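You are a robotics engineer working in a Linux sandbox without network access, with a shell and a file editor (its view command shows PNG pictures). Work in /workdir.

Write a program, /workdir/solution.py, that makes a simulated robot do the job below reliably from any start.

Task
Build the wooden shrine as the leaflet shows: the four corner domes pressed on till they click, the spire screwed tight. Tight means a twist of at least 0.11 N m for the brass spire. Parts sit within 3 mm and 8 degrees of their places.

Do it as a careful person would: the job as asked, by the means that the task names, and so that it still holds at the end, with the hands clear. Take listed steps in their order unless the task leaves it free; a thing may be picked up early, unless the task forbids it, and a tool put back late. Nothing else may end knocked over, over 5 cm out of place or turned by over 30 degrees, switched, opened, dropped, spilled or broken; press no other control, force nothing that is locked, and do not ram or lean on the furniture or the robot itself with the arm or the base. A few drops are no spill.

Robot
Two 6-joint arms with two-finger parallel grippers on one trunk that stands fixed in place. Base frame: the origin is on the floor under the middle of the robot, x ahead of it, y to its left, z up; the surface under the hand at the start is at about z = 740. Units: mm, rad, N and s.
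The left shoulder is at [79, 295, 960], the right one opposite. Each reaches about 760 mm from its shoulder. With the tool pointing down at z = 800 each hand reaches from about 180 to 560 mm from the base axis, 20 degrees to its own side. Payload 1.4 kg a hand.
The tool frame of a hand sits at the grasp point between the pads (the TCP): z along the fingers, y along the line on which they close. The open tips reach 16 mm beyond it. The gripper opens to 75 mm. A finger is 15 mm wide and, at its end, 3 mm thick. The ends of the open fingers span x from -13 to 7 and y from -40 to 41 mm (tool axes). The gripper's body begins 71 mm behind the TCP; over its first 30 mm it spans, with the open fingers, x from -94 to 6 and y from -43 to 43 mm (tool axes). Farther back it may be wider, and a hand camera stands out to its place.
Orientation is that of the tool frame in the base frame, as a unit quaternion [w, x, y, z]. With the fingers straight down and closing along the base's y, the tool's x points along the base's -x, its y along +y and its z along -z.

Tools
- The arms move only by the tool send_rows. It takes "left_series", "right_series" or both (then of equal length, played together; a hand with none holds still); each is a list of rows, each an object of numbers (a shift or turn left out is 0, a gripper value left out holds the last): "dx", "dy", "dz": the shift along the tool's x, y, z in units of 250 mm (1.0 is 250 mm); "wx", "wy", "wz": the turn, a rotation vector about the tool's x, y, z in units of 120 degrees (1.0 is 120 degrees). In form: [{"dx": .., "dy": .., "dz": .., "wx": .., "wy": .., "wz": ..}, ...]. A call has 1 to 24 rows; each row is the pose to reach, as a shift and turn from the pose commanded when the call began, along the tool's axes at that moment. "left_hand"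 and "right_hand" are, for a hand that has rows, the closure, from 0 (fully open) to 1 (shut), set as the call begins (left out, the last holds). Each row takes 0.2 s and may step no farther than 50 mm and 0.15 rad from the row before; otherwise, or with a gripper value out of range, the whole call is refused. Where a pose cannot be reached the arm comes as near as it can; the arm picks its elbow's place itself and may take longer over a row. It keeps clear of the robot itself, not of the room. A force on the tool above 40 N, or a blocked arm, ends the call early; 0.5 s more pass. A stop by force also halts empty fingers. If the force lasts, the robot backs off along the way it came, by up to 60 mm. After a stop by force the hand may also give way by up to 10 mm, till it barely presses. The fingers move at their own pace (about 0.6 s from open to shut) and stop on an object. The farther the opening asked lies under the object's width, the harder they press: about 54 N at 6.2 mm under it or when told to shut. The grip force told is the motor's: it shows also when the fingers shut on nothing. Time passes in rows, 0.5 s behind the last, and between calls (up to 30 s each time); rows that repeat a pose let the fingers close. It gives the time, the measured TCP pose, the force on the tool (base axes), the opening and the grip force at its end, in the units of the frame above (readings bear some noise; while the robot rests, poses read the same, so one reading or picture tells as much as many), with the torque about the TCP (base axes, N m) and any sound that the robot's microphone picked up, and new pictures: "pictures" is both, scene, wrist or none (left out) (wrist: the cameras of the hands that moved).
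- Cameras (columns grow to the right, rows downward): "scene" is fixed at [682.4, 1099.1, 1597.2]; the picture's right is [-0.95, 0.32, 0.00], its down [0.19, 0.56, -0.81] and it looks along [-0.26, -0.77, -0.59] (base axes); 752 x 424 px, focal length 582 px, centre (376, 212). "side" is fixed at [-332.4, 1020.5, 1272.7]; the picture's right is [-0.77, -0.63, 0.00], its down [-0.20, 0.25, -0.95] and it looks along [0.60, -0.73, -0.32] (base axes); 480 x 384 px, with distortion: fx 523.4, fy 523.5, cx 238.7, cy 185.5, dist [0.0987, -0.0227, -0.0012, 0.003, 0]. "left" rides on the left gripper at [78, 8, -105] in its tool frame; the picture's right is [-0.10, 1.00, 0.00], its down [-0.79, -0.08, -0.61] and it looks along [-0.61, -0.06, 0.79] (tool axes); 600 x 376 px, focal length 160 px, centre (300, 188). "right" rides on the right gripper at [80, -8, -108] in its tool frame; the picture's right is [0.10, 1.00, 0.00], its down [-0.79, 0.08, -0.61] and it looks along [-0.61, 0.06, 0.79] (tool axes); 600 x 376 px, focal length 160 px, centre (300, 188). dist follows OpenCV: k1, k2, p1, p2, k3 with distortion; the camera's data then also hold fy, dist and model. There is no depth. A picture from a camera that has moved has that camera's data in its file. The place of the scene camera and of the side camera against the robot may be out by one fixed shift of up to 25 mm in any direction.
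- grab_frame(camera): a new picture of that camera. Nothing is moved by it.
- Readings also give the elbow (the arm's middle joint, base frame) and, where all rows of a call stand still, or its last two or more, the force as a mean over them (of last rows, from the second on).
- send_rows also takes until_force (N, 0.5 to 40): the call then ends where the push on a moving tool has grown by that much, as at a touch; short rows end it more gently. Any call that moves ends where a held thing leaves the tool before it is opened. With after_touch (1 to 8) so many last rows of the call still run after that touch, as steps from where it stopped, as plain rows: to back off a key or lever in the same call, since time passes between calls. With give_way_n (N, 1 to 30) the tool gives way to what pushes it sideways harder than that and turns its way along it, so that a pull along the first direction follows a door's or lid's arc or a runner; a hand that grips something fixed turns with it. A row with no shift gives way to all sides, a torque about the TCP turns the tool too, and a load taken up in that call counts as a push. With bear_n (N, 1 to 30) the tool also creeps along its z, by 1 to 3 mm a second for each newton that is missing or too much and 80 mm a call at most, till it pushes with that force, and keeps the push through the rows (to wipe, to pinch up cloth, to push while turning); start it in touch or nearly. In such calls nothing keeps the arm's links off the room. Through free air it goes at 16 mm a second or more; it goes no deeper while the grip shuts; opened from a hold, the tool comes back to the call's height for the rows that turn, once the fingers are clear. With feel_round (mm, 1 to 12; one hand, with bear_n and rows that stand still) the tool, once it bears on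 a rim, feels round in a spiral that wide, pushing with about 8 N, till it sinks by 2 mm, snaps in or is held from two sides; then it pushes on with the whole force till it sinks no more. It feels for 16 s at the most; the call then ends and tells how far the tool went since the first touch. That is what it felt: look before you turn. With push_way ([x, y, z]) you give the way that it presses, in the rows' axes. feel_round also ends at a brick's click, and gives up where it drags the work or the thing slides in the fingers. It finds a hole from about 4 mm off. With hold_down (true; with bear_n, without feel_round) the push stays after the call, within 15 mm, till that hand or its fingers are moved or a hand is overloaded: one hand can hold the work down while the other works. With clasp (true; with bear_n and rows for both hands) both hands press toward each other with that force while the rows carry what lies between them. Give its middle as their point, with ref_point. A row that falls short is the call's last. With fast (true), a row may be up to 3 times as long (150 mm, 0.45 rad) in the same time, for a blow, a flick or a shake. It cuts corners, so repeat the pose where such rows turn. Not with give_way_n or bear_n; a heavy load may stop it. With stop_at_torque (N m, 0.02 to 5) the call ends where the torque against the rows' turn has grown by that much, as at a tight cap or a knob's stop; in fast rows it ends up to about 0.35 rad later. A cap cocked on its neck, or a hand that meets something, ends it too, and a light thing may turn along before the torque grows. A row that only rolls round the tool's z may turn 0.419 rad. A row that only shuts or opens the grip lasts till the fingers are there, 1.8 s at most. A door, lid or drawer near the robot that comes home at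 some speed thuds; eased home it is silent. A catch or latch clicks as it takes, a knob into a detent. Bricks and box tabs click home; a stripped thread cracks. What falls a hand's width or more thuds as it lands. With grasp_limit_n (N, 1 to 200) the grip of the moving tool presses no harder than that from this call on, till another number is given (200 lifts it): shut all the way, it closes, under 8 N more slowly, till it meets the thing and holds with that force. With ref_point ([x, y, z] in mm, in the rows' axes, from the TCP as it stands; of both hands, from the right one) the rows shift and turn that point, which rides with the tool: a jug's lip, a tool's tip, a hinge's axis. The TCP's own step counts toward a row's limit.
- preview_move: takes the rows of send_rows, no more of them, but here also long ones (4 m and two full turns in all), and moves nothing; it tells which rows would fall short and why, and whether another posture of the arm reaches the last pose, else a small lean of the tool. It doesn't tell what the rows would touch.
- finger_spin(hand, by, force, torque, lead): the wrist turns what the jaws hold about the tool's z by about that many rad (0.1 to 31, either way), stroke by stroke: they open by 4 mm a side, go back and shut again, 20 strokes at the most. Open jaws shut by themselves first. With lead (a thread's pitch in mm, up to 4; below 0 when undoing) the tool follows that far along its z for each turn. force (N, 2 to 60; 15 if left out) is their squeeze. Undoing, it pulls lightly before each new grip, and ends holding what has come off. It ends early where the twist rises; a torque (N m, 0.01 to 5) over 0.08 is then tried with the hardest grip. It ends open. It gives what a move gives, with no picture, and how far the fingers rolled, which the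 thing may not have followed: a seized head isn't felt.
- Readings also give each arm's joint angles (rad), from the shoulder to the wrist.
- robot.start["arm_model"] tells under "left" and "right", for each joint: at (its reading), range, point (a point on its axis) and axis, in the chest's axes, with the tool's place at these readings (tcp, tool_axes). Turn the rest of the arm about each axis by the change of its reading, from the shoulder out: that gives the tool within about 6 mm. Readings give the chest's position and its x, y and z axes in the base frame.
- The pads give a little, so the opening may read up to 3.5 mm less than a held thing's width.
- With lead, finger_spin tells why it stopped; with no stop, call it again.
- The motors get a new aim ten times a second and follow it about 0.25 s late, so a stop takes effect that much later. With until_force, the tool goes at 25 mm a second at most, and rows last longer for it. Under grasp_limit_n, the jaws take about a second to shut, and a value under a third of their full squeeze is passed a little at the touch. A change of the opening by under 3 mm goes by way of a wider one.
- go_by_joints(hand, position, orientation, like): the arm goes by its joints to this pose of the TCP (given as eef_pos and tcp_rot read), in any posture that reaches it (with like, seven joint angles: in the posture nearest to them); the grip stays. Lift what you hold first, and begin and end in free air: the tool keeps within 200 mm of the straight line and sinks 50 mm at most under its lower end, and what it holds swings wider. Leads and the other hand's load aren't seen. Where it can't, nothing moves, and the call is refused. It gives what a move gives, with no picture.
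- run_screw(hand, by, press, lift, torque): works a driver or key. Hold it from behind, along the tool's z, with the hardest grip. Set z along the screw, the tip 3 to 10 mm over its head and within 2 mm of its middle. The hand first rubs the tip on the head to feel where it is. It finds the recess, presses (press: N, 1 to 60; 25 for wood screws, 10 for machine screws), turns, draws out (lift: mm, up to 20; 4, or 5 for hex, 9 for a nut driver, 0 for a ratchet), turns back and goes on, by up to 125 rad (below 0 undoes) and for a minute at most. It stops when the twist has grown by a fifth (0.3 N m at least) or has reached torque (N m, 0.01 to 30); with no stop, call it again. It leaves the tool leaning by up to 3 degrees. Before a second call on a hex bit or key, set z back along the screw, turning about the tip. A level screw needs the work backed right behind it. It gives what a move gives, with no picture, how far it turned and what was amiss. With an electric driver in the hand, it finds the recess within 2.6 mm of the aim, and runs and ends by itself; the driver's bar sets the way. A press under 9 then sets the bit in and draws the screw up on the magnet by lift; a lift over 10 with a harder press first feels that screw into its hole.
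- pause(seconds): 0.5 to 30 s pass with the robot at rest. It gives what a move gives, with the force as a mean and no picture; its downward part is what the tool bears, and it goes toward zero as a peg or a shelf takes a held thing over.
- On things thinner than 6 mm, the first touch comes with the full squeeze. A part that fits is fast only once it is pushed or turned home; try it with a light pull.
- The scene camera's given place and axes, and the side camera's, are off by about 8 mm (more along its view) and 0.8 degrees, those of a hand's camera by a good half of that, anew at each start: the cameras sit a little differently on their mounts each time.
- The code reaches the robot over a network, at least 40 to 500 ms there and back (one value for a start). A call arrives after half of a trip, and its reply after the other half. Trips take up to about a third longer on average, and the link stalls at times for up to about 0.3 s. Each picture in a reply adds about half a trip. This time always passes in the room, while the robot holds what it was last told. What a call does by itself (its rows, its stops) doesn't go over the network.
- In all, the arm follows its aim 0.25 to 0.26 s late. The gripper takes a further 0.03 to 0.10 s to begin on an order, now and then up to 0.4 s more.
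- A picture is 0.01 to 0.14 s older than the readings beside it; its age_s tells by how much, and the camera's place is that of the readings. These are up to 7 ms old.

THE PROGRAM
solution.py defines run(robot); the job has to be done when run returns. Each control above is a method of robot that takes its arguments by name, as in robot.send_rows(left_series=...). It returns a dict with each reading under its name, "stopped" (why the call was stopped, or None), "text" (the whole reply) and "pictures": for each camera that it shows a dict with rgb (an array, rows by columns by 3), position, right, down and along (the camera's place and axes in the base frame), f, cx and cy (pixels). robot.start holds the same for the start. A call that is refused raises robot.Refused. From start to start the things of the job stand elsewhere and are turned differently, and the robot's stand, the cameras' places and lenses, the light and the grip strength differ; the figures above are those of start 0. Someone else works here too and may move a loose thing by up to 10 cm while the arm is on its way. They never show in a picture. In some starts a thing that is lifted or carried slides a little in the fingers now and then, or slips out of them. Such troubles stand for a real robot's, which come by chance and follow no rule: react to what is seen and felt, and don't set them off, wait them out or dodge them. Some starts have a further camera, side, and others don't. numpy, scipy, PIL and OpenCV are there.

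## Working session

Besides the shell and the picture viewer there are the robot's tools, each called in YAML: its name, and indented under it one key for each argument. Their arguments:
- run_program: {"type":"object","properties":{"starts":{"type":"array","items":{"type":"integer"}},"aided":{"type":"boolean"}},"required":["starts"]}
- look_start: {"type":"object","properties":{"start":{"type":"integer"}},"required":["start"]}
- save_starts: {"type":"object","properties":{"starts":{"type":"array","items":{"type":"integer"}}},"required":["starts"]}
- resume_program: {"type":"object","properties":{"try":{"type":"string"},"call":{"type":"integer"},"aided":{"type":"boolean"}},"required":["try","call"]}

Start 0 reads:
clock: 0.0
left_eef_pos: [326.0, 224.4, 1009.6]
left_tcp_rot: [0.002, -0.001, 1.0, 0.002]
left_contact_force: [0.4, -0.6, -0.4]
left_torque: [-0.04, 0.02, -0.03]
left_opening: 75.0
left_gripper_force: 0.1
left_joint angles: [0.241, 0.185, 0.0, 1.504, 1.45, 1.574, 0.243]
left_elbow: [126.0, 283.9, 1219.9]
right_eef_pos: [279.9, -436.8, 977.1]
right_tcp_rot: [0.001, 0.0, 1.0, -0.007]
right_contact_force: [0.7, -0.9, -0.1]
right_torque: [0.0, -0.02, -0.01]
right_opening: 75.0
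right_gripper_force: 0.0
right_joint angles: [-0.473, 0.087, 0.0, 1.747, 1.3, 1.583, -0.471]
right_elbow: [97.9, -320.1, 1223.1]
chest position: [0.0, -0.0, 959.9]
chest axes: [[1.0, 0.0004, 0.0], [-0.0004, 1.0, 0.0], [0.0, 0.0, 1.0]]
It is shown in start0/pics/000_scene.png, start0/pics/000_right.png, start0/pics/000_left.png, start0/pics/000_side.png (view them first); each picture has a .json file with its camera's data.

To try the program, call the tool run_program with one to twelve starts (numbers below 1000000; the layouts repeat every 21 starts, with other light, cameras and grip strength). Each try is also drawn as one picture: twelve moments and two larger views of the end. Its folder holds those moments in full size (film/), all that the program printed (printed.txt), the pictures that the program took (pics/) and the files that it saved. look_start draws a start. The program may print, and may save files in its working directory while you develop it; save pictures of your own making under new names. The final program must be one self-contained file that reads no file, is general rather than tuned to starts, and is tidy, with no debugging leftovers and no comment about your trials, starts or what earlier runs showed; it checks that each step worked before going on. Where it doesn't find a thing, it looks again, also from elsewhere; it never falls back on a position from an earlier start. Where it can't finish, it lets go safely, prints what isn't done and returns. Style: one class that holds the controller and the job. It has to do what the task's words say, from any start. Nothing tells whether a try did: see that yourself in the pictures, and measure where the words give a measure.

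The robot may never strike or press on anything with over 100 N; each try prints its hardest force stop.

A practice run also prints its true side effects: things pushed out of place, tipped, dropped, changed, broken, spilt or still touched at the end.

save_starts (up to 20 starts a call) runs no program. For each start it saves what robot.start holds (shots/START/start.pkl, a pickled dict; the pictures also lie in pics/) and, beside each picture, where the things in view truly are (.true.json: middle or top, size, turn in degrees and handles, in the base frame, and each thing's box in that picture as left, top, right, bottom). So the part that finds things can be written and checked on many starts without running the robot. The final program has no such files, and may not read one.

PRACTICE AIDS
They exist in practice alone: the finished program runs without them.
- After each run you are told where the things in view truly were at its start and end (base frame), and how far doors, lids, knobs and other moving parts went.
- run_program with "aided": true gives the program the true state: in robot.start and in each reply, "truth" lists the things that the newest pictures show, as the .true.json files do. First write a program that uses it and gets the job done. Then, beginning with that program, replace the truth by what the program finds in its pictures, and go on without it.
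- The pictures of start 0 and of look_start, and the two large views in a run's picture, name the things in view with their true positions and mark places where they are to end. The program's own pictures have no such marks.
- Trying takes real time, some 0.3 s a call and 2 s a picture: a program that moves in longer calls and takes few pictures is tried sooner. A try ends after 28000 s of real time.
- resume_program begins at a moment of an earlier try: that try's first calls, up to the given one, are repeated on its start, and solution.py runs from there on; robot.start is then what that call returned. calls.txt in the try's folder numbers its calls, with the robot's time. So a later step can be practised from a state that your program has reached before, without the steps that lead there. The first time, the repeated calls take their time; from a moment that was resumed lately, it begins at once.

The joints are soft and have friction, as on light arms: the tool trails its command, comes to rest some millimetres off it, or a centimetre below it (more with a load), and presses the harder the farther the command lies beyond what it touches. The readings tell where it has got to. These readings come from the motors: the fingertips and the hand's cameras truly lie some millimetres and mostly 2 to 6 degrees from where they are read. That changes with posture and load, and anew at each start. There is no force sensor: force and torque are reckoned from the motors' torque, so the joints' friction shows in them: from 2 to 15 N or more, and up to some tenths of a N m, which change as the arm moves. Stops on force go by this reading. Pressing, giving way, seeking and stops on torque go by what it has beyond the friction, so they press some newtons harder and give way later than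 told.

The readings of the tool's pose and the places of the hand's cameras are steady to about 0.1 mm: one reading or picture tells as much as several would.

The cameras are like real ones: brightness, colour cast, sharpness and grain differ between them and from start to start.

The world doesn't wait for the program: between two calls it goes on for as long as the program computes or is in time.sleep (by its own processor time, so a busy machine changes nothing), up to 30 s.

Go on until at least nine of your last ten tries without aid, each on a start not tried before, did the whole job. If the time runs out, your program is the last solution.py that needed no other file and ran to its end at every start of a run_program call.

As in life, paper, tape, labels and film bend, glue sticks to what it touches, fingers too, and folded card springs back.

```bash
cd /workdir; ls -laR . | head -60; for f in start0/pics/*.json; do echo $f; cat $f; echo; done; nproc; python3 -c "import cv2, numpy, scipy; print(cv2.__version__, numpy.__version__, scipy.__version__)"
```

```text
.:
total 16
drwxr-xr-x  4 agent agent 4096 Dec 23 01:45 .
drwxr-xr-x 22 root  root  4096 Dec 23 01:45 ..
drwxr-xr-x  2 agent agent 4096 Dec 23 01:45 pics
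drwxr-xr-x  3 agent agent 4096 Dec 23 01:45 start0

./pics:
total 8
drwxr-xr-x 2 agent agent 4096 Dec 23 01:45 .
drwxr-xr-x 4 agent agent 4096 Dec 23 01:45 ..

./start0:
total 12
drwxr-xr-x 3 agent agent 4096 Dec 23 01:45 .
drwxr-xr-x 4 agent agent 4096 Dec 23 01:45 ..
drwxr-xr-x 2 agent agent 4096 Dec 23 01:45 pics

./start0/pics:
total 1272
drwxr-xr-x 2 agent agent   4096 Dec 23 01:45 .
drwxr-xr-x 3 agent agent   4096 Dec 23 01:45 ..
-rw-r--r-- 1 agent agent    197 Jan  1  1970 000_left.json
-rw-r--r-- 1 agent agent 327806 Jan  1  1970 000_left.png
-rw-r--r-- 1 agent agent    197 Jan  1  1970 000_right.json
-rw-r--r-- 1 agent agent 285135 Jan  1  1970 000_right.png
-rw-r--r-- 1 agent agent    196 Jan  1  1970 000_scene.json
-rw-r--r-- 1 agent agent 375895 Jan  1  1970 000_scene.png
-rw-r--r-- 1 agent agent    276 Jan  1  1970 000_side.json
-rw-r--r-- 1 agent agent 281378 Jan  1  1970 000_side.png
start0/pics/000_left.json
{"position": [246.8, 231.5, 1114.2], "right": [0.0953, 0.9954, 0.0028], "down": [0.7849, -0.0768, 0.6148], "along": [0.6122, -0.0564, -0.7887], "f": 159.9, "cx": 300.0, "cy": 188.0, "age_s": 0.103}
start0/pics/000_right.json
{"position": [199.8, -443.6, 1085.0], "right": [-0.0969, 0.9952, -0.015], "down": [0.7853, 0.0857, 0.6131], "along": [0.6115, 0.0476, -0.7899], "f": 159.9, "cx": 300.0, "cy": 188.0, "age_s": 0.088}
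start0/pics/000_scene.json
{"position": [682.4, 1099.1, 1597.2], "right": [-0.9469, 0.3216, 0.0], "down": [0.1894, 0.5577, -0.8082], "along": [-0.2599, -0.7652, -0.589], "f": 582.5, "cx": 376.0, "cy": 212.0, "age_s": 0.091}
start0/pics/000_side.json
{"position": [-332.4, 1020.5, 1272.7], "right": [-0.7737, -0.6336, 0.0], "down": [-0.2016, 0.2462, -0.948], "along": [0.6006, -0.7335, -0.3182], "f": 523.4, "cx": 238.7, "cy": 185.5, "fy": 523.5, "dist": [0.0987, -0.0227, -0.0012, 0.003, 0], "model": "radial", "age_s": 0.105}
2
4.12.0 2.3.5 1.16.1
```

View /workdir/start0/pics/000_scene.png

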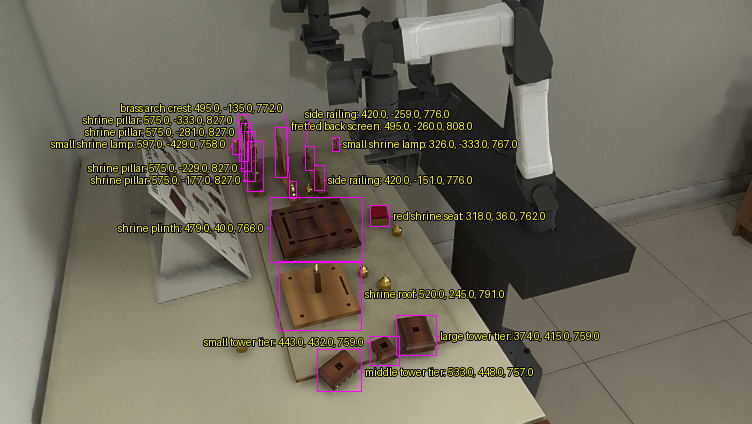

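View /workdir/start0/pics/000_right.png

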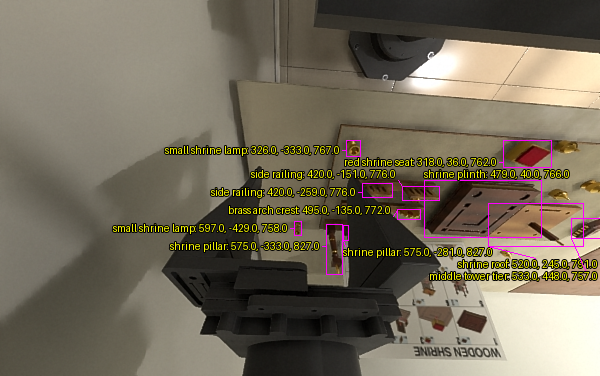

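View /workdir/start0/pics/000_left.png

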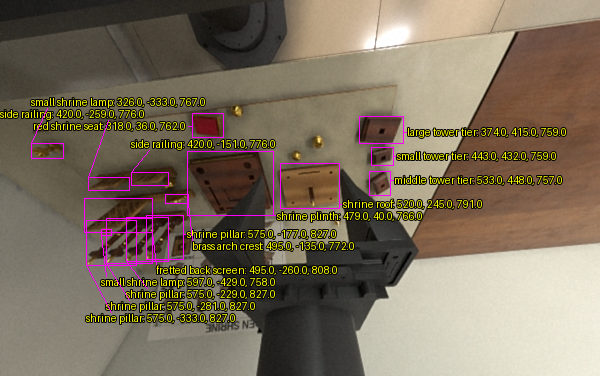

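View /workdir/start0/pics/000_side.png

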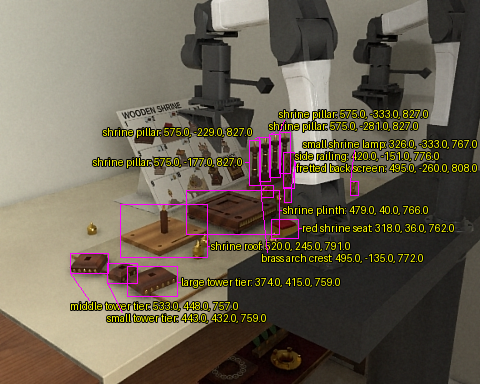

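save_starts:
  starts: [0,1,2,3,4,5,6,7,8,9,10,11,12,13,14,15,16,17,18,19]

```text
shots/0: start.pkl, pics/000_scene.true.json, pics/000_right.true.json, pics/000_left.true.json, pics/000_side.true.json
shots/1: start.pkl, pics/000_scene.true.json, pics/000_right.true.json, pics/000_left.true.json, pics/000_side.true.json
shots/2: start.pkl, pics/000_scene.true.json, pics/000_right.true.json, pics/000_left.true.json, pics/000_side.true.json
shots/3: start.pkl, pics/000_scene.true.json, pics/000_right.true.json, pics/000_left.true.json, pics/000_side.true.json
shots/4: start.pkl, pics/000_scene.true.json, pics/000_right.true.json, pics/000_left.true.json, pics/000_side.true.json
shots/5: start.pkl, pics/000_scene.true.json, pics/000_right.true.json, pics/000_left.true.json, pics/000_side.true.json
shots/6: start.pkl, pics/000_scene.true.json, pics/000_right.true.json, pics/000_left.true.json, pics/000_side.true.json
shots/7: start.pkl, pics/000_scene.true.json, pics/000_right.true.json, pics/000_left.true.json, pics/000_side.true.json
shots/8: start.pkl, pics/000_scene.true.json, pics/000_right.true.json, pics/000_left.true.json, pics/000_side.true.json
shots/9: start.pkl, pics/000_scene.true.json, pics/000_right.true.json, pics/000_left.true.json, pics/000_side.true.json
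shots/10: start.pkl, pics/000_scene.true.json, pics/000_right.true.json, pics/000_left.true.json, pics/000_side.true.json
shots/11: start.pkl, pics/000_scene.true.json, pics/000_right.true.json, pics/000_left.true.json, pics/000_side.true.json
shots/12: start.pkl, pics/000_scene.true.json, pics/000_right.true.json, pics/000_left.true.json, pics/000_side.true.json
shots/13: start.pkl, pics/000_scene.true.json, pics/000_right.true.json, pics/000_left.true.json, pics/000_side.true.json
shots/14: start.pkl, pics/000_scene.true.json, pics/000_right.true.json, pics/000_left.true.json, pics/000_side.true.json
shots/15: start.pkl, pics/000_scene.true.json, pics/000_right.true.json, pics/000_left.true.json, pics/000_side.true.json
shots/16: start.pkl, pics/000_scene.true.json, pics/000_right.true.json, pics/000_left.true.json, pics/000_side.true.json
shots/17: start.pkl, pics/000_scene.true.json, pics/000_right.true.json, pics/000_left.true.json, pics/000_side.true.json
shots/18: start.pkl, pics/000_scene.true.json, pics/000_right.true.json, pics/000_left.true.json, pics/000_side.true.json
shots/19: start.pkl, pics/000_scene.true.json, pics/000_right.true.json, pics/000_left.true.json, pics/000_side.true.json
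```

```bash
cd /workdir; ls shots/0 shots/0/pics pics; cat shots/0/pics/000_scene.true.json | head -c 5000; echo; python3 -c "
import pickle
s=pickle.load(open('shots/0/start.pkl','rb'))
for k,v in s.items():
    if k=='pictures':
        for c,p in v.items(): print(c,{kk:(vv if kk!='rgb' else vv.shape) for kk,vv in p.items()})
    else: print(k,repr(v)[:2500])
"
```

```text
pics:

shots/0:
pics
start.pkl

shots/0/pics:
000_left.json
000_left.png
000_left.true.json
000_right.json
000_right.png
000_right.true.json
000_scene.json
000_scene.png
000_scene.true.json
000_side.json
000_side.png
000_side.true.json
{"time_s": 0.0, "things": [{"name": "shrine plinth", "centre": [479.0, 40.0, 766.0], "size": [174.0, 178.0, 34.0], "yaw": -90.0, "tilt": 0, "foot_top_z": [749.0, 783.0], "box": [270, 197, 362, 262]}, {"name": "red shrine seat", "centre": [318.0, 36.0, 762.0], "size": [50.0, 40.0, 26.0], "yaw": -103.0, "tilt": 0, "foot_top_z": [749.0, 775.0], "box": [370, 205, 389, 226]}, {"name": "fretted back screen", "centre": [495.0, -260.0, 808.0], "size": [90.0, 6.0, 112.0], "yaw": -90.0, "tilt": 0, "foot_top_z": [752.0, 864.0], "box": [275, 127, 287, 177]}, {"name": "side railing", "centre": [420.0, -151.0, 776.0], "size": [66.0, 6.0, 48.0], "yaw": -90.0, "tilt": 0, "foot_top_z": [752.0, 800.0], "box": [314, 165, 324, 190]}, {"name": "small shrine lamp", "centre": [597.0, -429.0, 758.0], "size": [21.0, 21.0, 37.0], "yaw": -32.0, "tilt": 0, "foot_top_z": [740.0, 777.0], "box": [232, 139, 241, 154]}, {"name": "side railing", "centre": [420.0, -259.0, 776.0], "size": [66.0, 6.0, 48.0], "yaw": -90.0, "tilt": 0, "foot_top_z": [752.0, 800.0], "box": [305, 146, 314, 170]}, {"name": "small shrine lamp", "centre": [326.0, -333.0, 767.0], "size": [21.0, 21.0, 37.0], "yaw": 8.0, "tilt": 0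, "foot_top_z": [749.0, 786.0], "box": [332, 137, 339, 151]}, {"name": "shrine pillar", "centre": [575.0, -177.0, 827.0], "size": [22.0, 22.0, 149.0], "yaw": -90.0, "tilt": 0, "foot_top_z": [753.0, 902.0], "box": [247, 141, 263, 191]}, {"name": "shrine pillar", "centre": [575.0, -229.0, 827.0], "size": [22.0, 22.0, 149.0], "yaw": -90.0, "tilt": 0, "foot_top_z": [753.0, 902.0], "box": [244, 131, 255, 181]}, {"name": "shrine pillar", "centre": [575.0, -281.0, 827.0], "size": [22.0, 22.0, 149.0], "yaw": -90.0, "tilt": 0, "foot_top_z": [753.0, 902.0], "box": [241, 123, 251, 171]}, {"name": "shrine pillar", "centre": [575.0, -333.0, 827.0], "size": [22.0, 22.0, 149.0], "yaw": -90.0, "tilt": 0, "foot_top_z": [753.0, 902.0], "box": [239, 114, 248, 161]}, {"name": "shrine roof", "centre": [520.0, 245.0, 791.0], "size": [156.0, 134.0, 84.0], "yaw": -90.0, "tilt": 0, "foot_top_z": [749.0, 833.0], "box": [279, 261, 361, 330]}, {"name": "large tower tier", "centre": [374.0, 415.0, 759.0], "size": [80.0, 57.0, 20.0], "yaw": -98.0, "tilt": 0, "foot_top_z": [749.0, 769.0], "box": [396, 315, 436, 355]}, {"name": "middle tower tier", "centre": [533.0, 448.0, 757.0], "size": [64.0, 46.0, 20.0], "yaw": 25.0, "tilt": 13, "foot_top_z": [740.0, 775.0], "box": [317, 349, 361, 391]}, {"name": "small tower tier", "centre": [443.0, 432.0, 759.0], "size": [48.0, 35.0, 20.0], "yaw": 99.0, "tilt": 0, "foot_top_z": [749.0, 769.0], "box": [370, 336, 399, 365]}, {"name": "brass arch crest", "centre": [495.0, -135.0, 772.0], "size": [58.0, 5.0, 35.0], "yaw": -90.0, "tilt": 0, "foot_top_z": [754.0, 789.0], "box": [289, 181, 296, 198]}]}
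stopped None
text 'clock: 0.0\nleft_eef_pos: [326.0, 224.4, 1009.6]\nleft_tcp_rot: [0.002, -0.001, 1.0, 0.002]\nleft_contact_force: [0.4, -0.6, -0.4]\nleft_torque: [-0.04, 0.02, -0.03]\nleft_opening: 75.0\nleft_gripper_force: 0.1\nleft_joint angles: [0.241, 0.185, 0.0, 1.504, 1.45, 1.574, 0.243]\nleft_elbow: [126.0, 283.9, 1219.9]\nright_eef_pos: [279.9, -436.8, 977.1]\nright_tcp_rot: [0.001, 0.0, 1.0, -0.007]\nright_contact_force: [0.7, -0.9, -0.1]\nright_torque: [0.0, -0.02, -0.01]\nright_opening: 75.0\nright_gripper_force: 0.0\nright_joint angles: [-0.473, 0.087, 0.0, 1.747, 1.3, 1.583, -0.471]\nright_elbow: [97.9, -320.1, 1223.1]\nchest position: [0.0, -0.0, 959.9]\nchest axes: [[1.0, 0.0004, 0.0], [-0.0004, 1.0, 0.0], [0.0, 0.0, 1.0]]'
clock 0.0
left_eef_pos [326.0, 224.4, 1009.6]
left_tcp_rot [0.002, -0.001, 1.0, 0.002]
left_contact_force [0.4, -0.6, -0.4]
left_torque [-0.04, 0.02, -0.03]
left_opening 75.0
left_gripper_force 0.1
left_joint angles [0.241, 0.185, 0.0, 1.504, 1.45, 1.574, 0.243]
left_elbow [126.0, 283.9, 1219.9]
right_eef_pos [279.9, -436.8, 977.1]
right_tcp_rot [0.001, 0.0, 1.0, -0.007]
right_contact_force [0.7, -0.9, -0.1]
right_torque [0.0, -0.02, -0.01]
right_opening 75.0
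right_gripper_force 0.0
right_joint angles [-0.473, 0.087, 0.0, 1.747, 1.3, 1.583, -0.471]
right_elbow [97.9, -320.1, 1223.1]
chest position [0.0, -0.0, 959.9]
chest axes [[1.0, 0.0004, 0.0], [-0.0004, 1.0, 0.0], [0.0, 0.0, 1.0]]
scene {'position': array([ 682.4, 1099.1, 1597.2]), 'right': array([-0.9469,  0.3216,  0.    ]), 'down': array([ 0.1894,  0.5577, -0.8082]), 'along': array([-0.2599, -0.7652, -0.589 ]), 'f': 582.5, 'cx': 376.0, 'cy': 212.0, 'age_s': 0.091, 'rgb': (424, 752, 3)}
right {'position': array([ 199.8, -443.6, 1085. ]), 'right': array([-0.0969,  0.9952, -0.015 ]), 'down': array([0.7853, 0.0857, 0.6131]), 'along': array([ 0.6115,  0.0476, -0.7899]), 'f': 159.9, 'cx': 300.0, 'cy': 188.0, 'age_s': 0.088, 'rgb': (376, 600, 3)}
left {'position': array([ 246.8,  231.5, 1114.2]), 'right': array([0.0953, 0.9954, 0.0028]), 'down': array([ 0.7849, -0.0768,  0.6148]), 'along': array([ 0.6122, -0.0564, -0.7887]), 'f': 159.9, 'cx': 300.0, 'cy': 188.0, 'age_s': 0.103, 'rgb': (376, 600, 3)}
side {'position': array([-332.4, 1020.5, 1272.7]), 'right': array([-0.7737, -0.6336,  0.    ]), 'down': array([-0.2016,  0.2462, -0.948 ]), 'along': array([ 0.6006, -0.7335, -0.3182]), 'f': 523.4, 'cx': 238.7, 'cy': 185.5, 'fy': 523.5, 'dist': array([ 0.0987, -0.0227, -0.0012,  0.003 ,  0.    ]), 'model': 'radial', 'age_s': 0.105, 'rgb': (384, 480, 3)}
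arm_model {'left': {'at': [0.24103, 0.18466, 0.0, 1.505, 1.45002, 1.57464, 0.24295], 'range': [[-2.58309, 3.01942], [-1.53589, 2.05949], [0.0, 0.0], [0.03491, 3.05433], [-1.53589, 1.53589], [0.03491, 3.10669], [-2.05949, 2.05949]], 'point': [[60.0, 300.0, -40.9], [79.4, 295.2, 0.0], [79.4, 295.2, 0.0], [126.5, 283.6, 259.5], [369.6, 223.9, 290.0], [408.1, 214.4, 216.1], [369.9, 224.0, 180.7]], 'axis': [[0.0, 0.0, -1.0], [0.2387, 0.9711, 0.0], [0.0, 0.0, 0.0], [0.2387, 0.9711, 0.0], [0.2387, 0.9711, 0.0], [0.9711, -0.2387, 0.0019], [-0.0028, -0.0033, 1.0]], 'slides': [False, False, False, False, False, False, False], 'tcp': [326.2, 224.3, 49.6], 'tool_axes': [[-1.0, -0.0019, -0.0028], [-0.0019, 1.0, 0.0033], [0.0028, 0.0033, -1.0]]}, 'right': {'at': [-0.47229, 0.08744, 0.0, 1.7462, 1.29957, 1.58249, -0.47176], 'range': [[-2.58309, 3.01942], [-1.53589, 2.05949], [0.0, 0.0], [0.03491, 3.05433], [-1.53589, 1.53589], [0.03491, 3.10669], [-2.05949, 2.05949]], 'point': [[60.0, -300.0, -40.9], [77.8, -309.1, 0.0], [77.8, -309.1, 0.0], [98.4, -319.6, 263.0], [322.9, -434.3, 257.2], [358.6, -452.6, 183.6], [323.5, -435.1, 148.0]], 'axis': [[0.0, 0.0, 1.0], [0.455, 0.8905, 0.0], [0.0, 0.0, 0.0], [0.455, 0.8905, 0.0], [0.455, 0.8905, 0.0], [-0.8905, 0.455, -0.0084], [0.0021, -0.0143, -0.9999]], 'slides': [False, False, False, False, False, False, False], 'tcp': [279.8, -437.0, 16.9], 'tool_axes': [[-1.0, 0.0007, -0.0021], [0.0007, 0.9999, -0.0143], [0.0021, -0.0143, -0.9999]]}}
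```

save_starts:
  starts: [20]

```text
shots/20: start.pkl, pics/000_scene.true.json, pics/000_right.true.json, pics/000_left.true.json, pics/000_side.true.json
```

```bash
cd /workdir; cat > lst.py <<'E'
import json,glob,sys
for s in map(int,sys.argv[1:]):
    seen={}
    for f in glob.glob(f'shots/{s}/pics/*.true.json'):
        d=json.load(open(f))
        for k in d:
            if k not in('time_s','things'): print(k,d[k])
        for t in d['things']:
            t=dict(t);t.pop('box',None)
            seen[json.dumps(t)]=t
    print('start',s)
    for t in sorted(seen.values(),key=lambda t:t['name']):
        print('  ',' '.join(str(v) if k in('name','centre','size','yaw','tilt','foot_top_z') else f'{k}={v}' for k,v in t.items()).replace('.0',''))
E
python3 lst.py 0 1 2 3
```

```text
start 0
   brass arch crest [495, -135, 772] [58, 5, 35] -90 0 [754, 789]
   fretted back screen [495, -260, 808] [90, 6, 112] -90 0 [752, 864]
   large tower tier [374, 415, 759] [80, 57, 20] -98 0 [749, 769]
   middle tower tier [533, 448, 757] [64, 46, 20] 25 13 [740, 775]
   red shrine seat [318, 36, 762] [50, 40, 26] -103 0 [749, 775]
   shrine pillar [575, -177, 827] [22, 22, 149] -90 0 [753, 902]
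   shrine pillar [575, -229, 827] [22, 22, 149] -90 0 [753, 902]
   shrine pillar [575, -281, 827] [22, 22, 149] -90 0 [753, 902]
   shrine pillar [575, -333, 827] [22, 22, 149] -90 0 [753, 902]
   shrine plinth [479, 40, 766] [174, 178, 34] -90 0 [749, 783]
   shrine roof [520, 245, 791] [156, 134, 84] -90 0 [749, 833]
   side railing [420, -151, 776] [66, 6, 48] -90 0 [752, 800]
   side railing [420, -259, 776] [66, 6, 48] -90 0 [752, 800]
   small shrine lamp [597, -429, 758] [21, 21, 37] -32 0 [740, 777]
   small shrine lamp [326, -333, 767] [21, 21, 37] 8 0 [749, 786]
   small tower tier [443, 432, 759] [48, 35, 20] 99 0 [749, 769]
start 1
   brass arch crest [495, -285, 772] [58, 5, 35] -90 0 [754, 789]
   fretted back screen [495, -410, 808] [90, 6, 112] -90 0 [752, 864]
   large tower tier [326, 247, 759] [80, 57, 20] 28 0 [749, 769]
   middle tower tier [390, 79, 759] [64, 46, 20] -84 0 [749, 769]
   red shrine seat [256, -344, 753] [50, 40, 26] 85 0 [740, 766]
   shrine pillar [575, -327, 827] [22, 22, 149] -90 0 [753, 902]
   shrine pillar [575, -379, 827] [22, 22, 149] -90 0 [753, 902]
   shrine pillar [575, -431, 827] [22, 22, 149] -90 0 [753, 902]
   shrine pillar [575, -483, 827] [22, 22, 149] -90 0 [753, 902]
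   shrine plinth [479, -110, 766] [174, 178, 34] -90 0 [749, 783]
   shrine roof [520, 95, 791] [156, 134, 84] -90 0 [749, 833]
   side railing [420, -301, 776] [66, 6, 48] -90 0 [752, 800]
   side railing [420, -409, 776] [66, 6, 48] -90 0 [752, 800]
   small shrine lamp [433, -229, 767] [21, 21, 37] 169 0 [749, 786]
   small shrine lamp [650, -473, 758] [21, 21, 37] -6 0 [740, 777]
   small tower tier [453, 236, 759] [48, 35, 20] 163 0 [749, 769]
start 2
   brass arch crest [545, -285, 772] [58, 5, 35] -90 0 [754, 789]
   fretted back screen [545, -410, 808] [90, 6, 112] -90 0 [752, 864]
   large tower tier [679, 231, 756] [80, 57, 20] 28 8 [740, 773]
   middle tower tier [315, 212, 755] [64, 46, 20] 66 9 [740, 770]
   red shrine seat [605, -142, 762] [50, 40, 26] -125 0 [749, 775]
   shrine pillar [625, -327, 827] [22, 22, 149] -90 0 [753, 902]
   shrine pillar [625, -379, 827] [22, 22, 149] -90 0 [753, 902]
   shrine pillar [625, -431, 827] [22, 22, 149] -90 0 [753, 902]
   shrine pillar [625, -483, 827] [22, 22, 149] -90 0 [753, 902]
   shrine plinth [378, -118, 762] [174, 178, 34] -85 3 [740, 784]
   shrine roof [570, 95, 791] [156, 134, 84] -90 0 [749, 833]
   side railing [470, -301, 776] [66, 6, 48] -90 0 [752, 800]
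   side railing [470, -409, 776] [66, 6, 48] -90 0 [752, 800]
   small shrine lamp [322, -342, 758] [21, 21, 37] 80 0 [740, 777]
   small shrine lamp [456, -565, 758] [21, 21, 37] -41 0 [740, 777]
   small tower tier [583, 314, 755] [48, 35, 20] 70 10 [740, 770]
start 3
   brass arch crest [495, -335, 772] [58, 5, 35] -90 0 [754, 789]
   fretted back screen [495, -460, 808] [90, 6, 112] -90 0 [752, 864]
   large tower tier [405, 2, 759] [80, 57, 20] -85 0 [749, 769]
   middle tower tier [481, 250, 757] [64, 46, 20] -110 12 [740, 775]
   red shrine seat [263, -489, 753] [50, 40, 26] -180 0 [740, 766]
   shrine pillar [575, -377, 827] [22, 22, 149] -90 0 [753, 902]
   shrine pillar [575, -429, 827] [22, 22, 149] -90 0 [753, 902]
   shrine pillar [575, -481, 827] [22, 22, 149] -90 0 [753, 902]
   shrine pillar [575, -533, 827] [22, 22, 149] -90 0 [753, 902]
   shrine plinth [479, -160, 766] [174, 178, 34] -90 0 [749, 783]
   shrine roof [520, 45, 791] [156, 134, 84] -90 0 [749, 833]
   side railing [420, -351, 776] [66, 6, 48] -90 0 [752, 800]
   side railing [420, -459, 776] [66, 6, 48] -90 0 [752, 800]
   small shrine lamp [374, -276, 767] [21, 21, 37] -47 0 [749, 786]
   small shrine lamp [256, -242, 758] [21, 21, 37] -141 0 [740, 777]
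   small tower tier [400, 105, 759] [48, 35, 20] -90 0 [749, 769]
```

```bash
cd /workdir; mkdir -p v; python3 -c "
from PIL import Image
ims=[Image.open(f'shots/{s}/pics/000_scene.png') for s in range(6)]
W=Image.new('RGB',(752*2,424*3))
for i,m in enumerate(ims): W.paste(m,((i%2)*752,(i//2)*424))
W.save('v/a.png')
im=Image.open('shots/0/pics/000_side.png').crop((60,80,380,320)).resize((1280,960),Image.LANCZOS);im.save('v/b.png')
"
```

```text
(no output)
```

View /workdir/v/a.png

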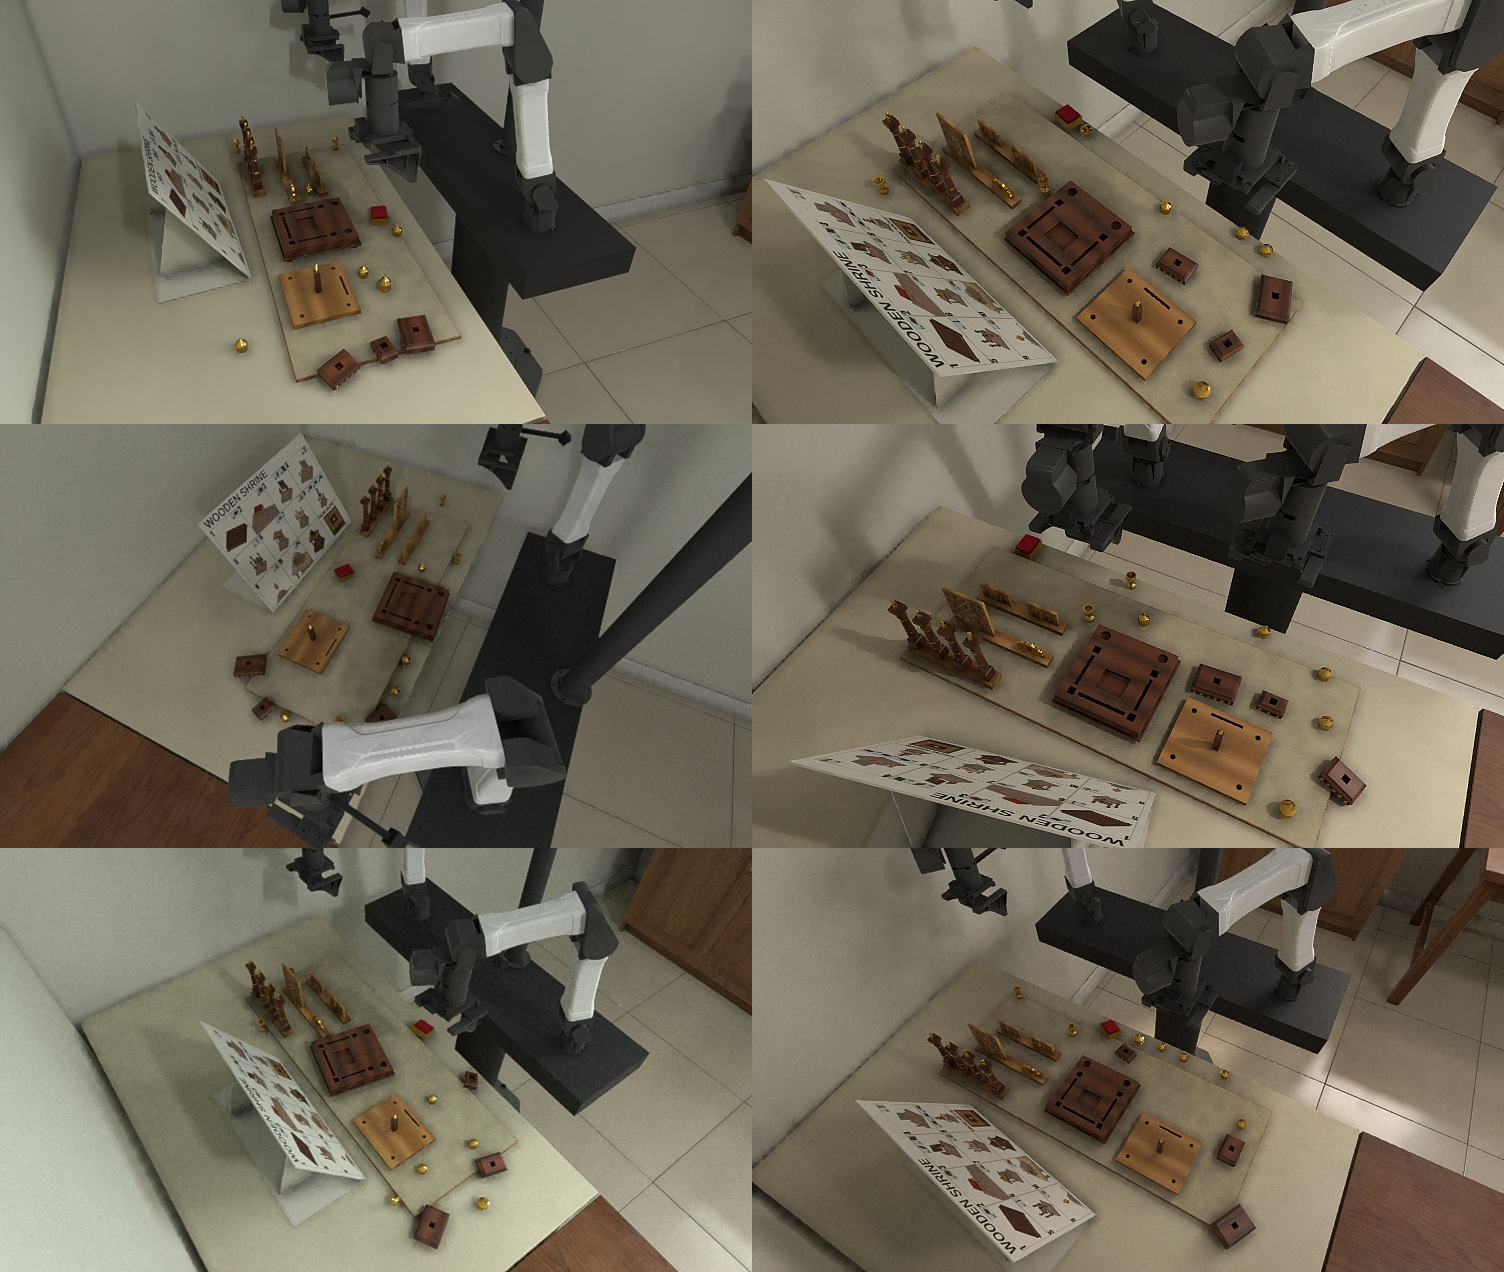

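View /workdir/v/b.png

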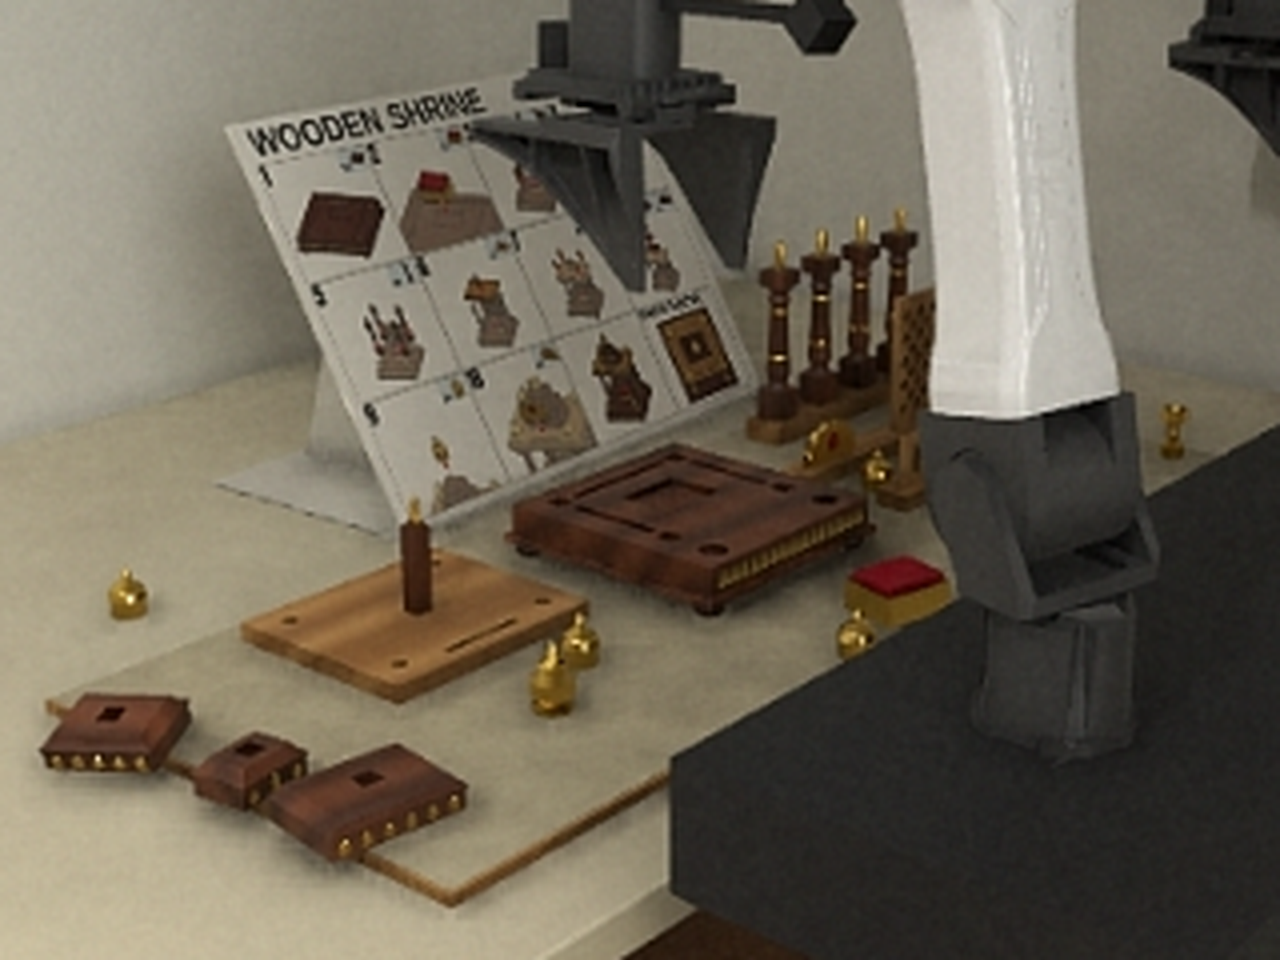

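```bash
cd /workdir; cat > lst2.py <<'E'
import json,glob,sys,pickle
ab={'brass arch crest':'crest','fretted back screen':'screen','large tower tier':'L','middle tower tier':'M','small tower tier':'S','red shrine seat':'seat','shrine plinth':'PL','shrine roof':'roof','small shrine lamp':'lamp'}
for s in range(21):
    seen={}
    for f in glob.glob(f'shots/{s}/pics/*.true.json'):
        d=json.load(open(f))
        for t in d['things']:
            t=dict(t);t.pop('box',None)
            seen[json.dumps(t)]=t
    st=pickle.load(open(f'shots/{s}/start.pkl','rb'))
    o=[]
    for t in sorted(seen.values(),key=lambda t:t['name']):
        if t['name'] in('shrine pillar','side railing','brass arch crest'): continue
        c=t['centre']
        o.append(f"{ab.get(t['name'],t['name'])}({c[0]:.0f},{c[1]:.0f},{t['foot_top_z'][0]:.0f} y{t['yaw']:.0f}"+(f" t{t['tilt']}" if t['tilt'] else '')+")")
    print(s,' '.join(o), 'cam',st['pictures']['scene']['position'].round(), list(st['pictures']), st['pictures']['left']['f'])
E
python3 lst2.py
```

```text
0 screen(495,-260,752 y-90) L(374,415,749 y-98) M(533,448,740 y25 t13) seat(318,36,749 y-103) PL(479,40,749 y-90) roof(520,245,749 y-90) lamp(597,-429,740 y-32) lamp(326,-333,749 y8) S(443,432,749 y99) cam [ 682. 1099. 1597.] ['scene', 'right', 'left', 'side'] 159.9
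1 screen(495,-410,752 y-90) L(326,247,749 y28) M(390,79,749 y-84) seat(256,-344,740 y85) PL(479,-110,749 y-90) roof(520,95,749 y-90) lamp(433,-229,749 y169) lamp(650,-473,740 y-6) S(453,236,749 y163) cam [ 812.  332. 1626.] ['scene', 'right', 'left', 'side'] 159.9
2 screen(545,-410,752 y-90) L(679,231,740 y28 t8) M(315,212,740 y66 t9) seat(605,-142,749 y-125) PL(378,-118,740 y-85 t3) roof(570,95,749 y-90) lamp(322,-342,740 y80) lamp(456,-565,740 y-41) S(583,314,740 y70 t10) cam [ 180.  517. 1672.] ['scene', 'right', 'left', 'side'] 159.9
3 screen(495,-460,752 y-90) L(405,2,749 y-85) M(481,250,740 y-110 t12) seat(263,-489,740 y-180) PL(479,-160,749 y-90) roof(520,45,749 y-90) lamp(374,-276,749 y-47) lamp(256,-242,740 y-141) S(400,105,749 y-90) cam [ 896.   59. 1621.] ['scene', 'right', 'left', 'side'] 159.9
4 screen(495,-310,752 y-90) L(594,429,740 y31 t6) M(391,400,740 y164 t14) seat(266,-9,740 y-76 t15) PL(486,-35,749 y-103) roof(520,195,749 y-90) lamp(457,-393,749 y66) lamp(622,-278,740 y105) S(270,194,740 y-135 t11) cam [ 898.  672. 1914.] ['scene', 'right', 'left', 'side'] 159.9
5 screen(545,-310,752 y-90) L(639,402,740 y151 t10) M(488,336,749 y-180) seat(326,-82,740 y-119 t13) PL(529,-10,749 y-90) roof(570,195,749 y-90) lamp(349,-378,749 y21) lamp(385,-167,749 y-16) S(374,-5,749 y-99) cam [ 893.  292. 1673.] ['scene', 'right', 'left', 'side'] 159.9
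6 screen(445,-460,752 y-90) L(501,244,740 y-122 t10) M(681,170,740 y32) seat(348,-550,749 y-97) PL(429,-160,749 y-90) roof(380,40,749 y17) lamp(211,-225,740 y146) lamp(415,-579,740 y-154) S(312,212,749 y-65) cam [ 655.  460. 1548.] ['scene', 'right', 'left', 'side'] 159.9
7 screen(445,-310,752 y-90) L(450,409,740 y-58 t8) M(622,282,740 y78) seat(318,-334,749 y42) PL(429,-10,749 y-90) roof(457,236,749 y83) lamp(210,-81,740 y-20) lamp(287,17,749 y42) S(307,338,749 y20) cam [ 756.  649. 1413.] ['scene', 'right', 'left', 'side'] 159.9
8 screen(495,-460,752 y-90) L(567,221,749 y23) M(442,176,749 y178) seat(279,-449,740 y-47 t14) PL(479,-160,749 y-90) roof(520,45,749 y-90) lamp(373,-340,749 y35) lamp(529,-513,749 y170) S(326,209,749 y175) cam [ 643.  526. 1448.] ['scene', 'right', 'left', 'side'] 159.9
9 screen(495,-360,752 y-90) L(551,335,749 y-111) M(291,99,749 y-162) seat(280,-369,740 y46 t14) PL(368,-61,749 y97) roof(520,145,749 y-90) lamp(428,-535,740 y70) lamp(390,-420,749 y-22) S(570,-74,749 y38) cam [ 595.  545. 1595.] ['scene', 'right', 'left', 'side'] 159.9
10 screen(445,-260,752 y-90) L(670,288,740 y-8) M(387,419,749 y166) seat(294,-51,749 y79) PL(429,40,749 y-90) roof(467,220,749 y-8) lamp(587,-321,736 y91 t87) lamp(208,-12,740 y-116) S(278,377,749 y52) cam [ 724. 1030. 1673.] ['scene', 'right', 'left', 'side'] 159.9
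11 screen(495,-360,752 y-90) L(631,337,740 y90 t11) M(451,308,749 y-127) seat(364,-40,749 y6) PL(500,-93,749 y-179) roof(520,145,749 y-90) lamp(327,-414,749 y-56) lamp(364,-144,749 y-10) S(356,261,749 y-145) cam [ 868.  141. 1699.] ['scene', 'right', 'left', 'side'] 159.9
12 screen(445,-460,752 y-90) L(453,270,740 y151 t7) M(245,189,749 y-74) seat(292,-191,749 y-176) PL(429,-160,749 y-90) roof(470,45,749 y-90) lamp(406,-571,740 y-19) lamp(305,-534,749 y119) S(351,166,749 y-126) cam [ 656.  577. 1392.] ['scene', 'right', 'left', 'side'] 159.9
13 screen(495,-410,752 y-90) L(664,192,740 y-56) M(421,247,749 y-30) seat(344,-226,749 y85) PL(479,-110,749 y-90) roof(520,95,749 y-90) lamp(516,-495,749 y-31) lamp(460,-224,749 y-62) S(405,116,749 y56) cam [ 710.  496. 1470.] ['scene', 'right', 'left', 'side'] 159.9
14 screen(543,-404,752 y-90) L(512,278,749 y79) M(323,196,740 y60 t10) seat(667,-556,740 y173) PL(529,-103,749 y-90) roof(571,101,749 y-90) lamp(414,-136,749 y31) lamp(394,-536,736 y-18 t87) S(394,55,749 y-85) cam [ 787.  406. 1656.] ['scene', 'right', 'left', 'side'] 159.9
15 screen(545,-310,752 y-90) L(774,290,740 y97) M(359,309,749 y-22) seat(385,-60,749 y-4) PL(529,-10,749 y-90) roof(570,195,749 y-90) lamp(511,-442,740 y180) lamp(307,-164,734 y-88 t87) S(389,20,749 y-152) cam [ 780.  535. 1582.] ['scene', 'right', 'left', 'side'] 159.9
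16 screen(495,-310,752 y-90) L(562,372,749 y77) M(600,265,749 y8) seat(478,-472,740 y170) PL(479,-10,749 y-90) roof(338,326,749 y-24) lamp(336,-325,749 y-17) lamp(388,-211,749 y72) S(297,50,749 y-96) cam [ 912. -349. 1618.] ['scene', 'right', 'left', 'side'] 159.9
17 screen(495,-410,752 y-90) L(579,261,749 y83) M(397,117,749 y-107) seat(420,-532,740 y158 t18) PL(479,-110,749 y-90) roof(520,95,749 y-90) lamp(529,-335,749 y-169) lamp(507,-497,749 y-45) S(329,176,749 y1) cam [ 852.  114. 1663.] ['scene', 'right', 'left', 'side'] 159.9
18 screen(495,-410,752 y-90) L(605,306,740 y137 t8) M(315,250,749 y-87) seat(316,-229,749 y142) PL(479,-110,749 y-90) roof(520,95,749 y-90) lamp(462,-339,749 y-135) lamp(426,-529,740 y-98) S(272,-95,740 y-68 t13) cam [ 672. -566. 1674.] ['scene', 'right', 'left', 'side'] 159.9
19 screen(495,-260,752 y-90) L(474,437,749 y142) M(393,232,749 y-4) seat(302,-132,749 y134) PL(479,40,749 y-90) roof(520,245,749 y-90) lamp(646,-208,740 y-39) lamp(459,-211,749 y-94) S(650,343,740 y-78) cam [ 828.  638. 1411.] ['scene', 'right', 'left', 'side'] 159.9
20 screen(495,-310,752 y-90) L(715,269,740 y-84) M(360,316,749 y-2) seat(266,150,740 y-30 t10) PL(479,-10,749 y-90) roof(520,195,749 y-90) lamp(559,-175,749 y106) lamp(410,-428,740 y44) S(344,-29,749 y152) cam [ 402.  706. 1457.] ['scene', 'right', 'left', 'side'] 159.9
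```

look_start:
  start: 3

```text
clock: 0.0
left_eef_pos: [272.2, 31.7, 980.5]
left_tcp_rot: [0.003, 0.002, 1.0, -0.001]
left_contact_force: [0.1, -0.2, -0.1]
left_torque: [0.0, 0.02, 0.04]
left_opening: 74.9
left_gripper_force: 0.0
left_joint angles: [0.812, 0.38, 0.0, 1.367, 1.389, 1.576, 0.808]
left_elbow: [141.0, 214.0, 1205.1]
right_eef_pos: [348.4, -261.6, 979.4]
right_tcp_rot: [-0.002, -0.001, 1.0, 0.002]
right_contact_force: [-0.6, -0.4, 0.3]
right_torque: [-0.05, -0.01, 0.0]
right_opening: 74.9
right_gripper_force: 0.0
right_joint angles: [0.113, 0.243, 0.0, 1.555, 1.347, 1.566, 0.112]
right_elbow: [142.9, -291.0, 1216.0]
chest position: [0.1, -0.1, 960.1]
chest axes: [[1.0, 0.0, 0.0], [0.0, 1.0, 0.0], [0.0, 0.0, 1.0]]
pictures: runs/003_start3/pics/000_scene.png, runs/003_start3/pics/000_right.png, runs/003_start3/pics/000_left.png, runs/003_start3/pics/000_side.png
```

View /workdir/runs/003_start3/pics/000_scene.png

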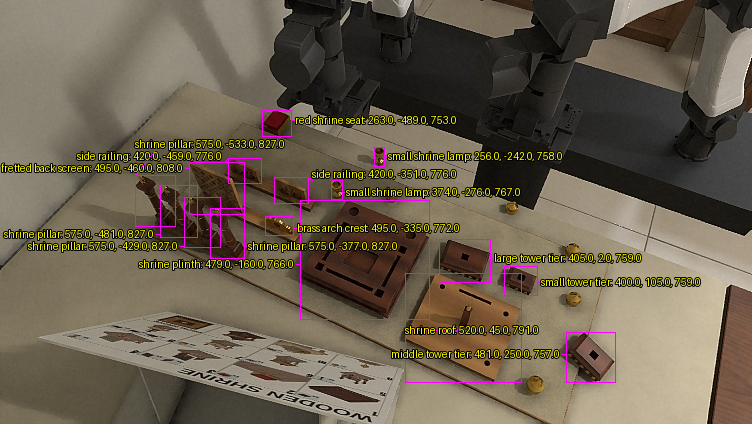

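```bash
cd /workdir; cat > tri.py <<'E'
import pickle,numpy as np
s=pickle.load(open('shots/0/start.pkl','rb'))
def ray(c,u,v):
    p=s['pictures'][c]; d=p['along']+p['right']*(u-p['cx'])/p['f']+p['down']*(v-p['cy'])/p['f']; return p['position'],d/np.linalg.norm(d)
def tri(*rs):
    A=np.zeros((3,3));b=np.zeros(3)
    for o,d in rs:
        M=np.eye(3)-np.outer(d,d);A+=M;b+=M@o
    return np.linalg.solve(A,b)
print(tri(ray('scene',147,190),ray('side',60+225/4,80+125/4)))
print(tri(ray('scene',250,277),ray('side',60+405/4,80+530/4)))
E
python3 tri.py
cat > solution.py <<'E'
import numpy as np, os, sys, time
from scipy.spatial.transform import Rotation as Rot
def q2R(q): return Rot.from_quat([q[1],q[2],q[3],q[0]]).as_matrix()
DOWN=np.diag([-1.,1,-1])
def run(robot):
    print(os.getcwd(), os.listdir('.'), sys.version, os.cpu_count())
    print([a for a in dir(robot) if not a.startswith('_')])
    st=robot.start
    cmd={h:(np.array(st[h+'_eef_pos']),q2R(st[h+'_tcp_rot'])) for h in('left','right')}
    def move(h,p,R,pic=None,**k):
        p=np.array(p,float)
        p0,R0=cmd[h]
        d=R0.T@(p-p0); w=Rot.from_matrix(R0.T@R).as_rotvec()
        n=int(max(1,np.ceil(np.linalg.norm(d)/35),np.ceil(np.linalg.norm(w)/.13)))
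        rows=[dict(zip(['dx','dy','dz','wx','wy','wz'],map(float,np.r_[d/250,w/np.radians(120)]*min(1,(i+1)/n)))) for i in range(n+1)]
        a={h+'_series':rows}
        if pic:a['pictures']=pic
        t=time.time()
        r=robot.send_rows(**a,**k)
        cmd[h]=(p,R)
        print('real',round(time.time()-t,2),'err',(np.array(r[h+'_eef_pos'])-p).round(1),np.degrees(Rot.from_matrix(q2R(r[h+'_tcp_rot'])@R.T).as_rotvec()).round(2))
        return r
    R=Rot.from_euler('y',-22,degrees=True).as_matrix()@DOWN
    r=move('left',[560,40,930],R,'wrist'); print(r['text']); print(list(r))
    for y,x,z in[(130,660,900),(40,660,900),(-50,660,900),(-50,635,850),(40,635,850),(130,635,850)]:
        r=move('left',[x-20,y,z],R,'wrist')
    print(r['text'])
    r=move('left',[480,40,930],DOWN,'wrist')
E
```

```text
[ 791.35875336  158.84798485 1019.48775224]
[640.94025044 154.09894924 765.88889725]
```

```bash
cd /workdir; python3 - <<'E'
s=open('solution.py').read()
i=s.index("    R=Rot.from_euler('y',-22")
s=s[:i]+'''    R=Rot.from_euler('y',-75,degrees=True).as_matrix()@DOWN
    r=move('left',[560,100,1040],R); print(r['text']); print(list(r))
    for y,z in[(100,1020),(0,1020),(-100,1020),(-80,940),(0,940),(100,940)]:
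        r=move('left',[641+(z-766)*.59-45,y,z],R,'wrist')
    print(r['text'])
    r=move('left',[520,40,1000],R)
    r=move('left',[560,40,900],DOWN,'wrist')
'''
open('solution.py','w').write(s)
E
```

```text
(no output)
```

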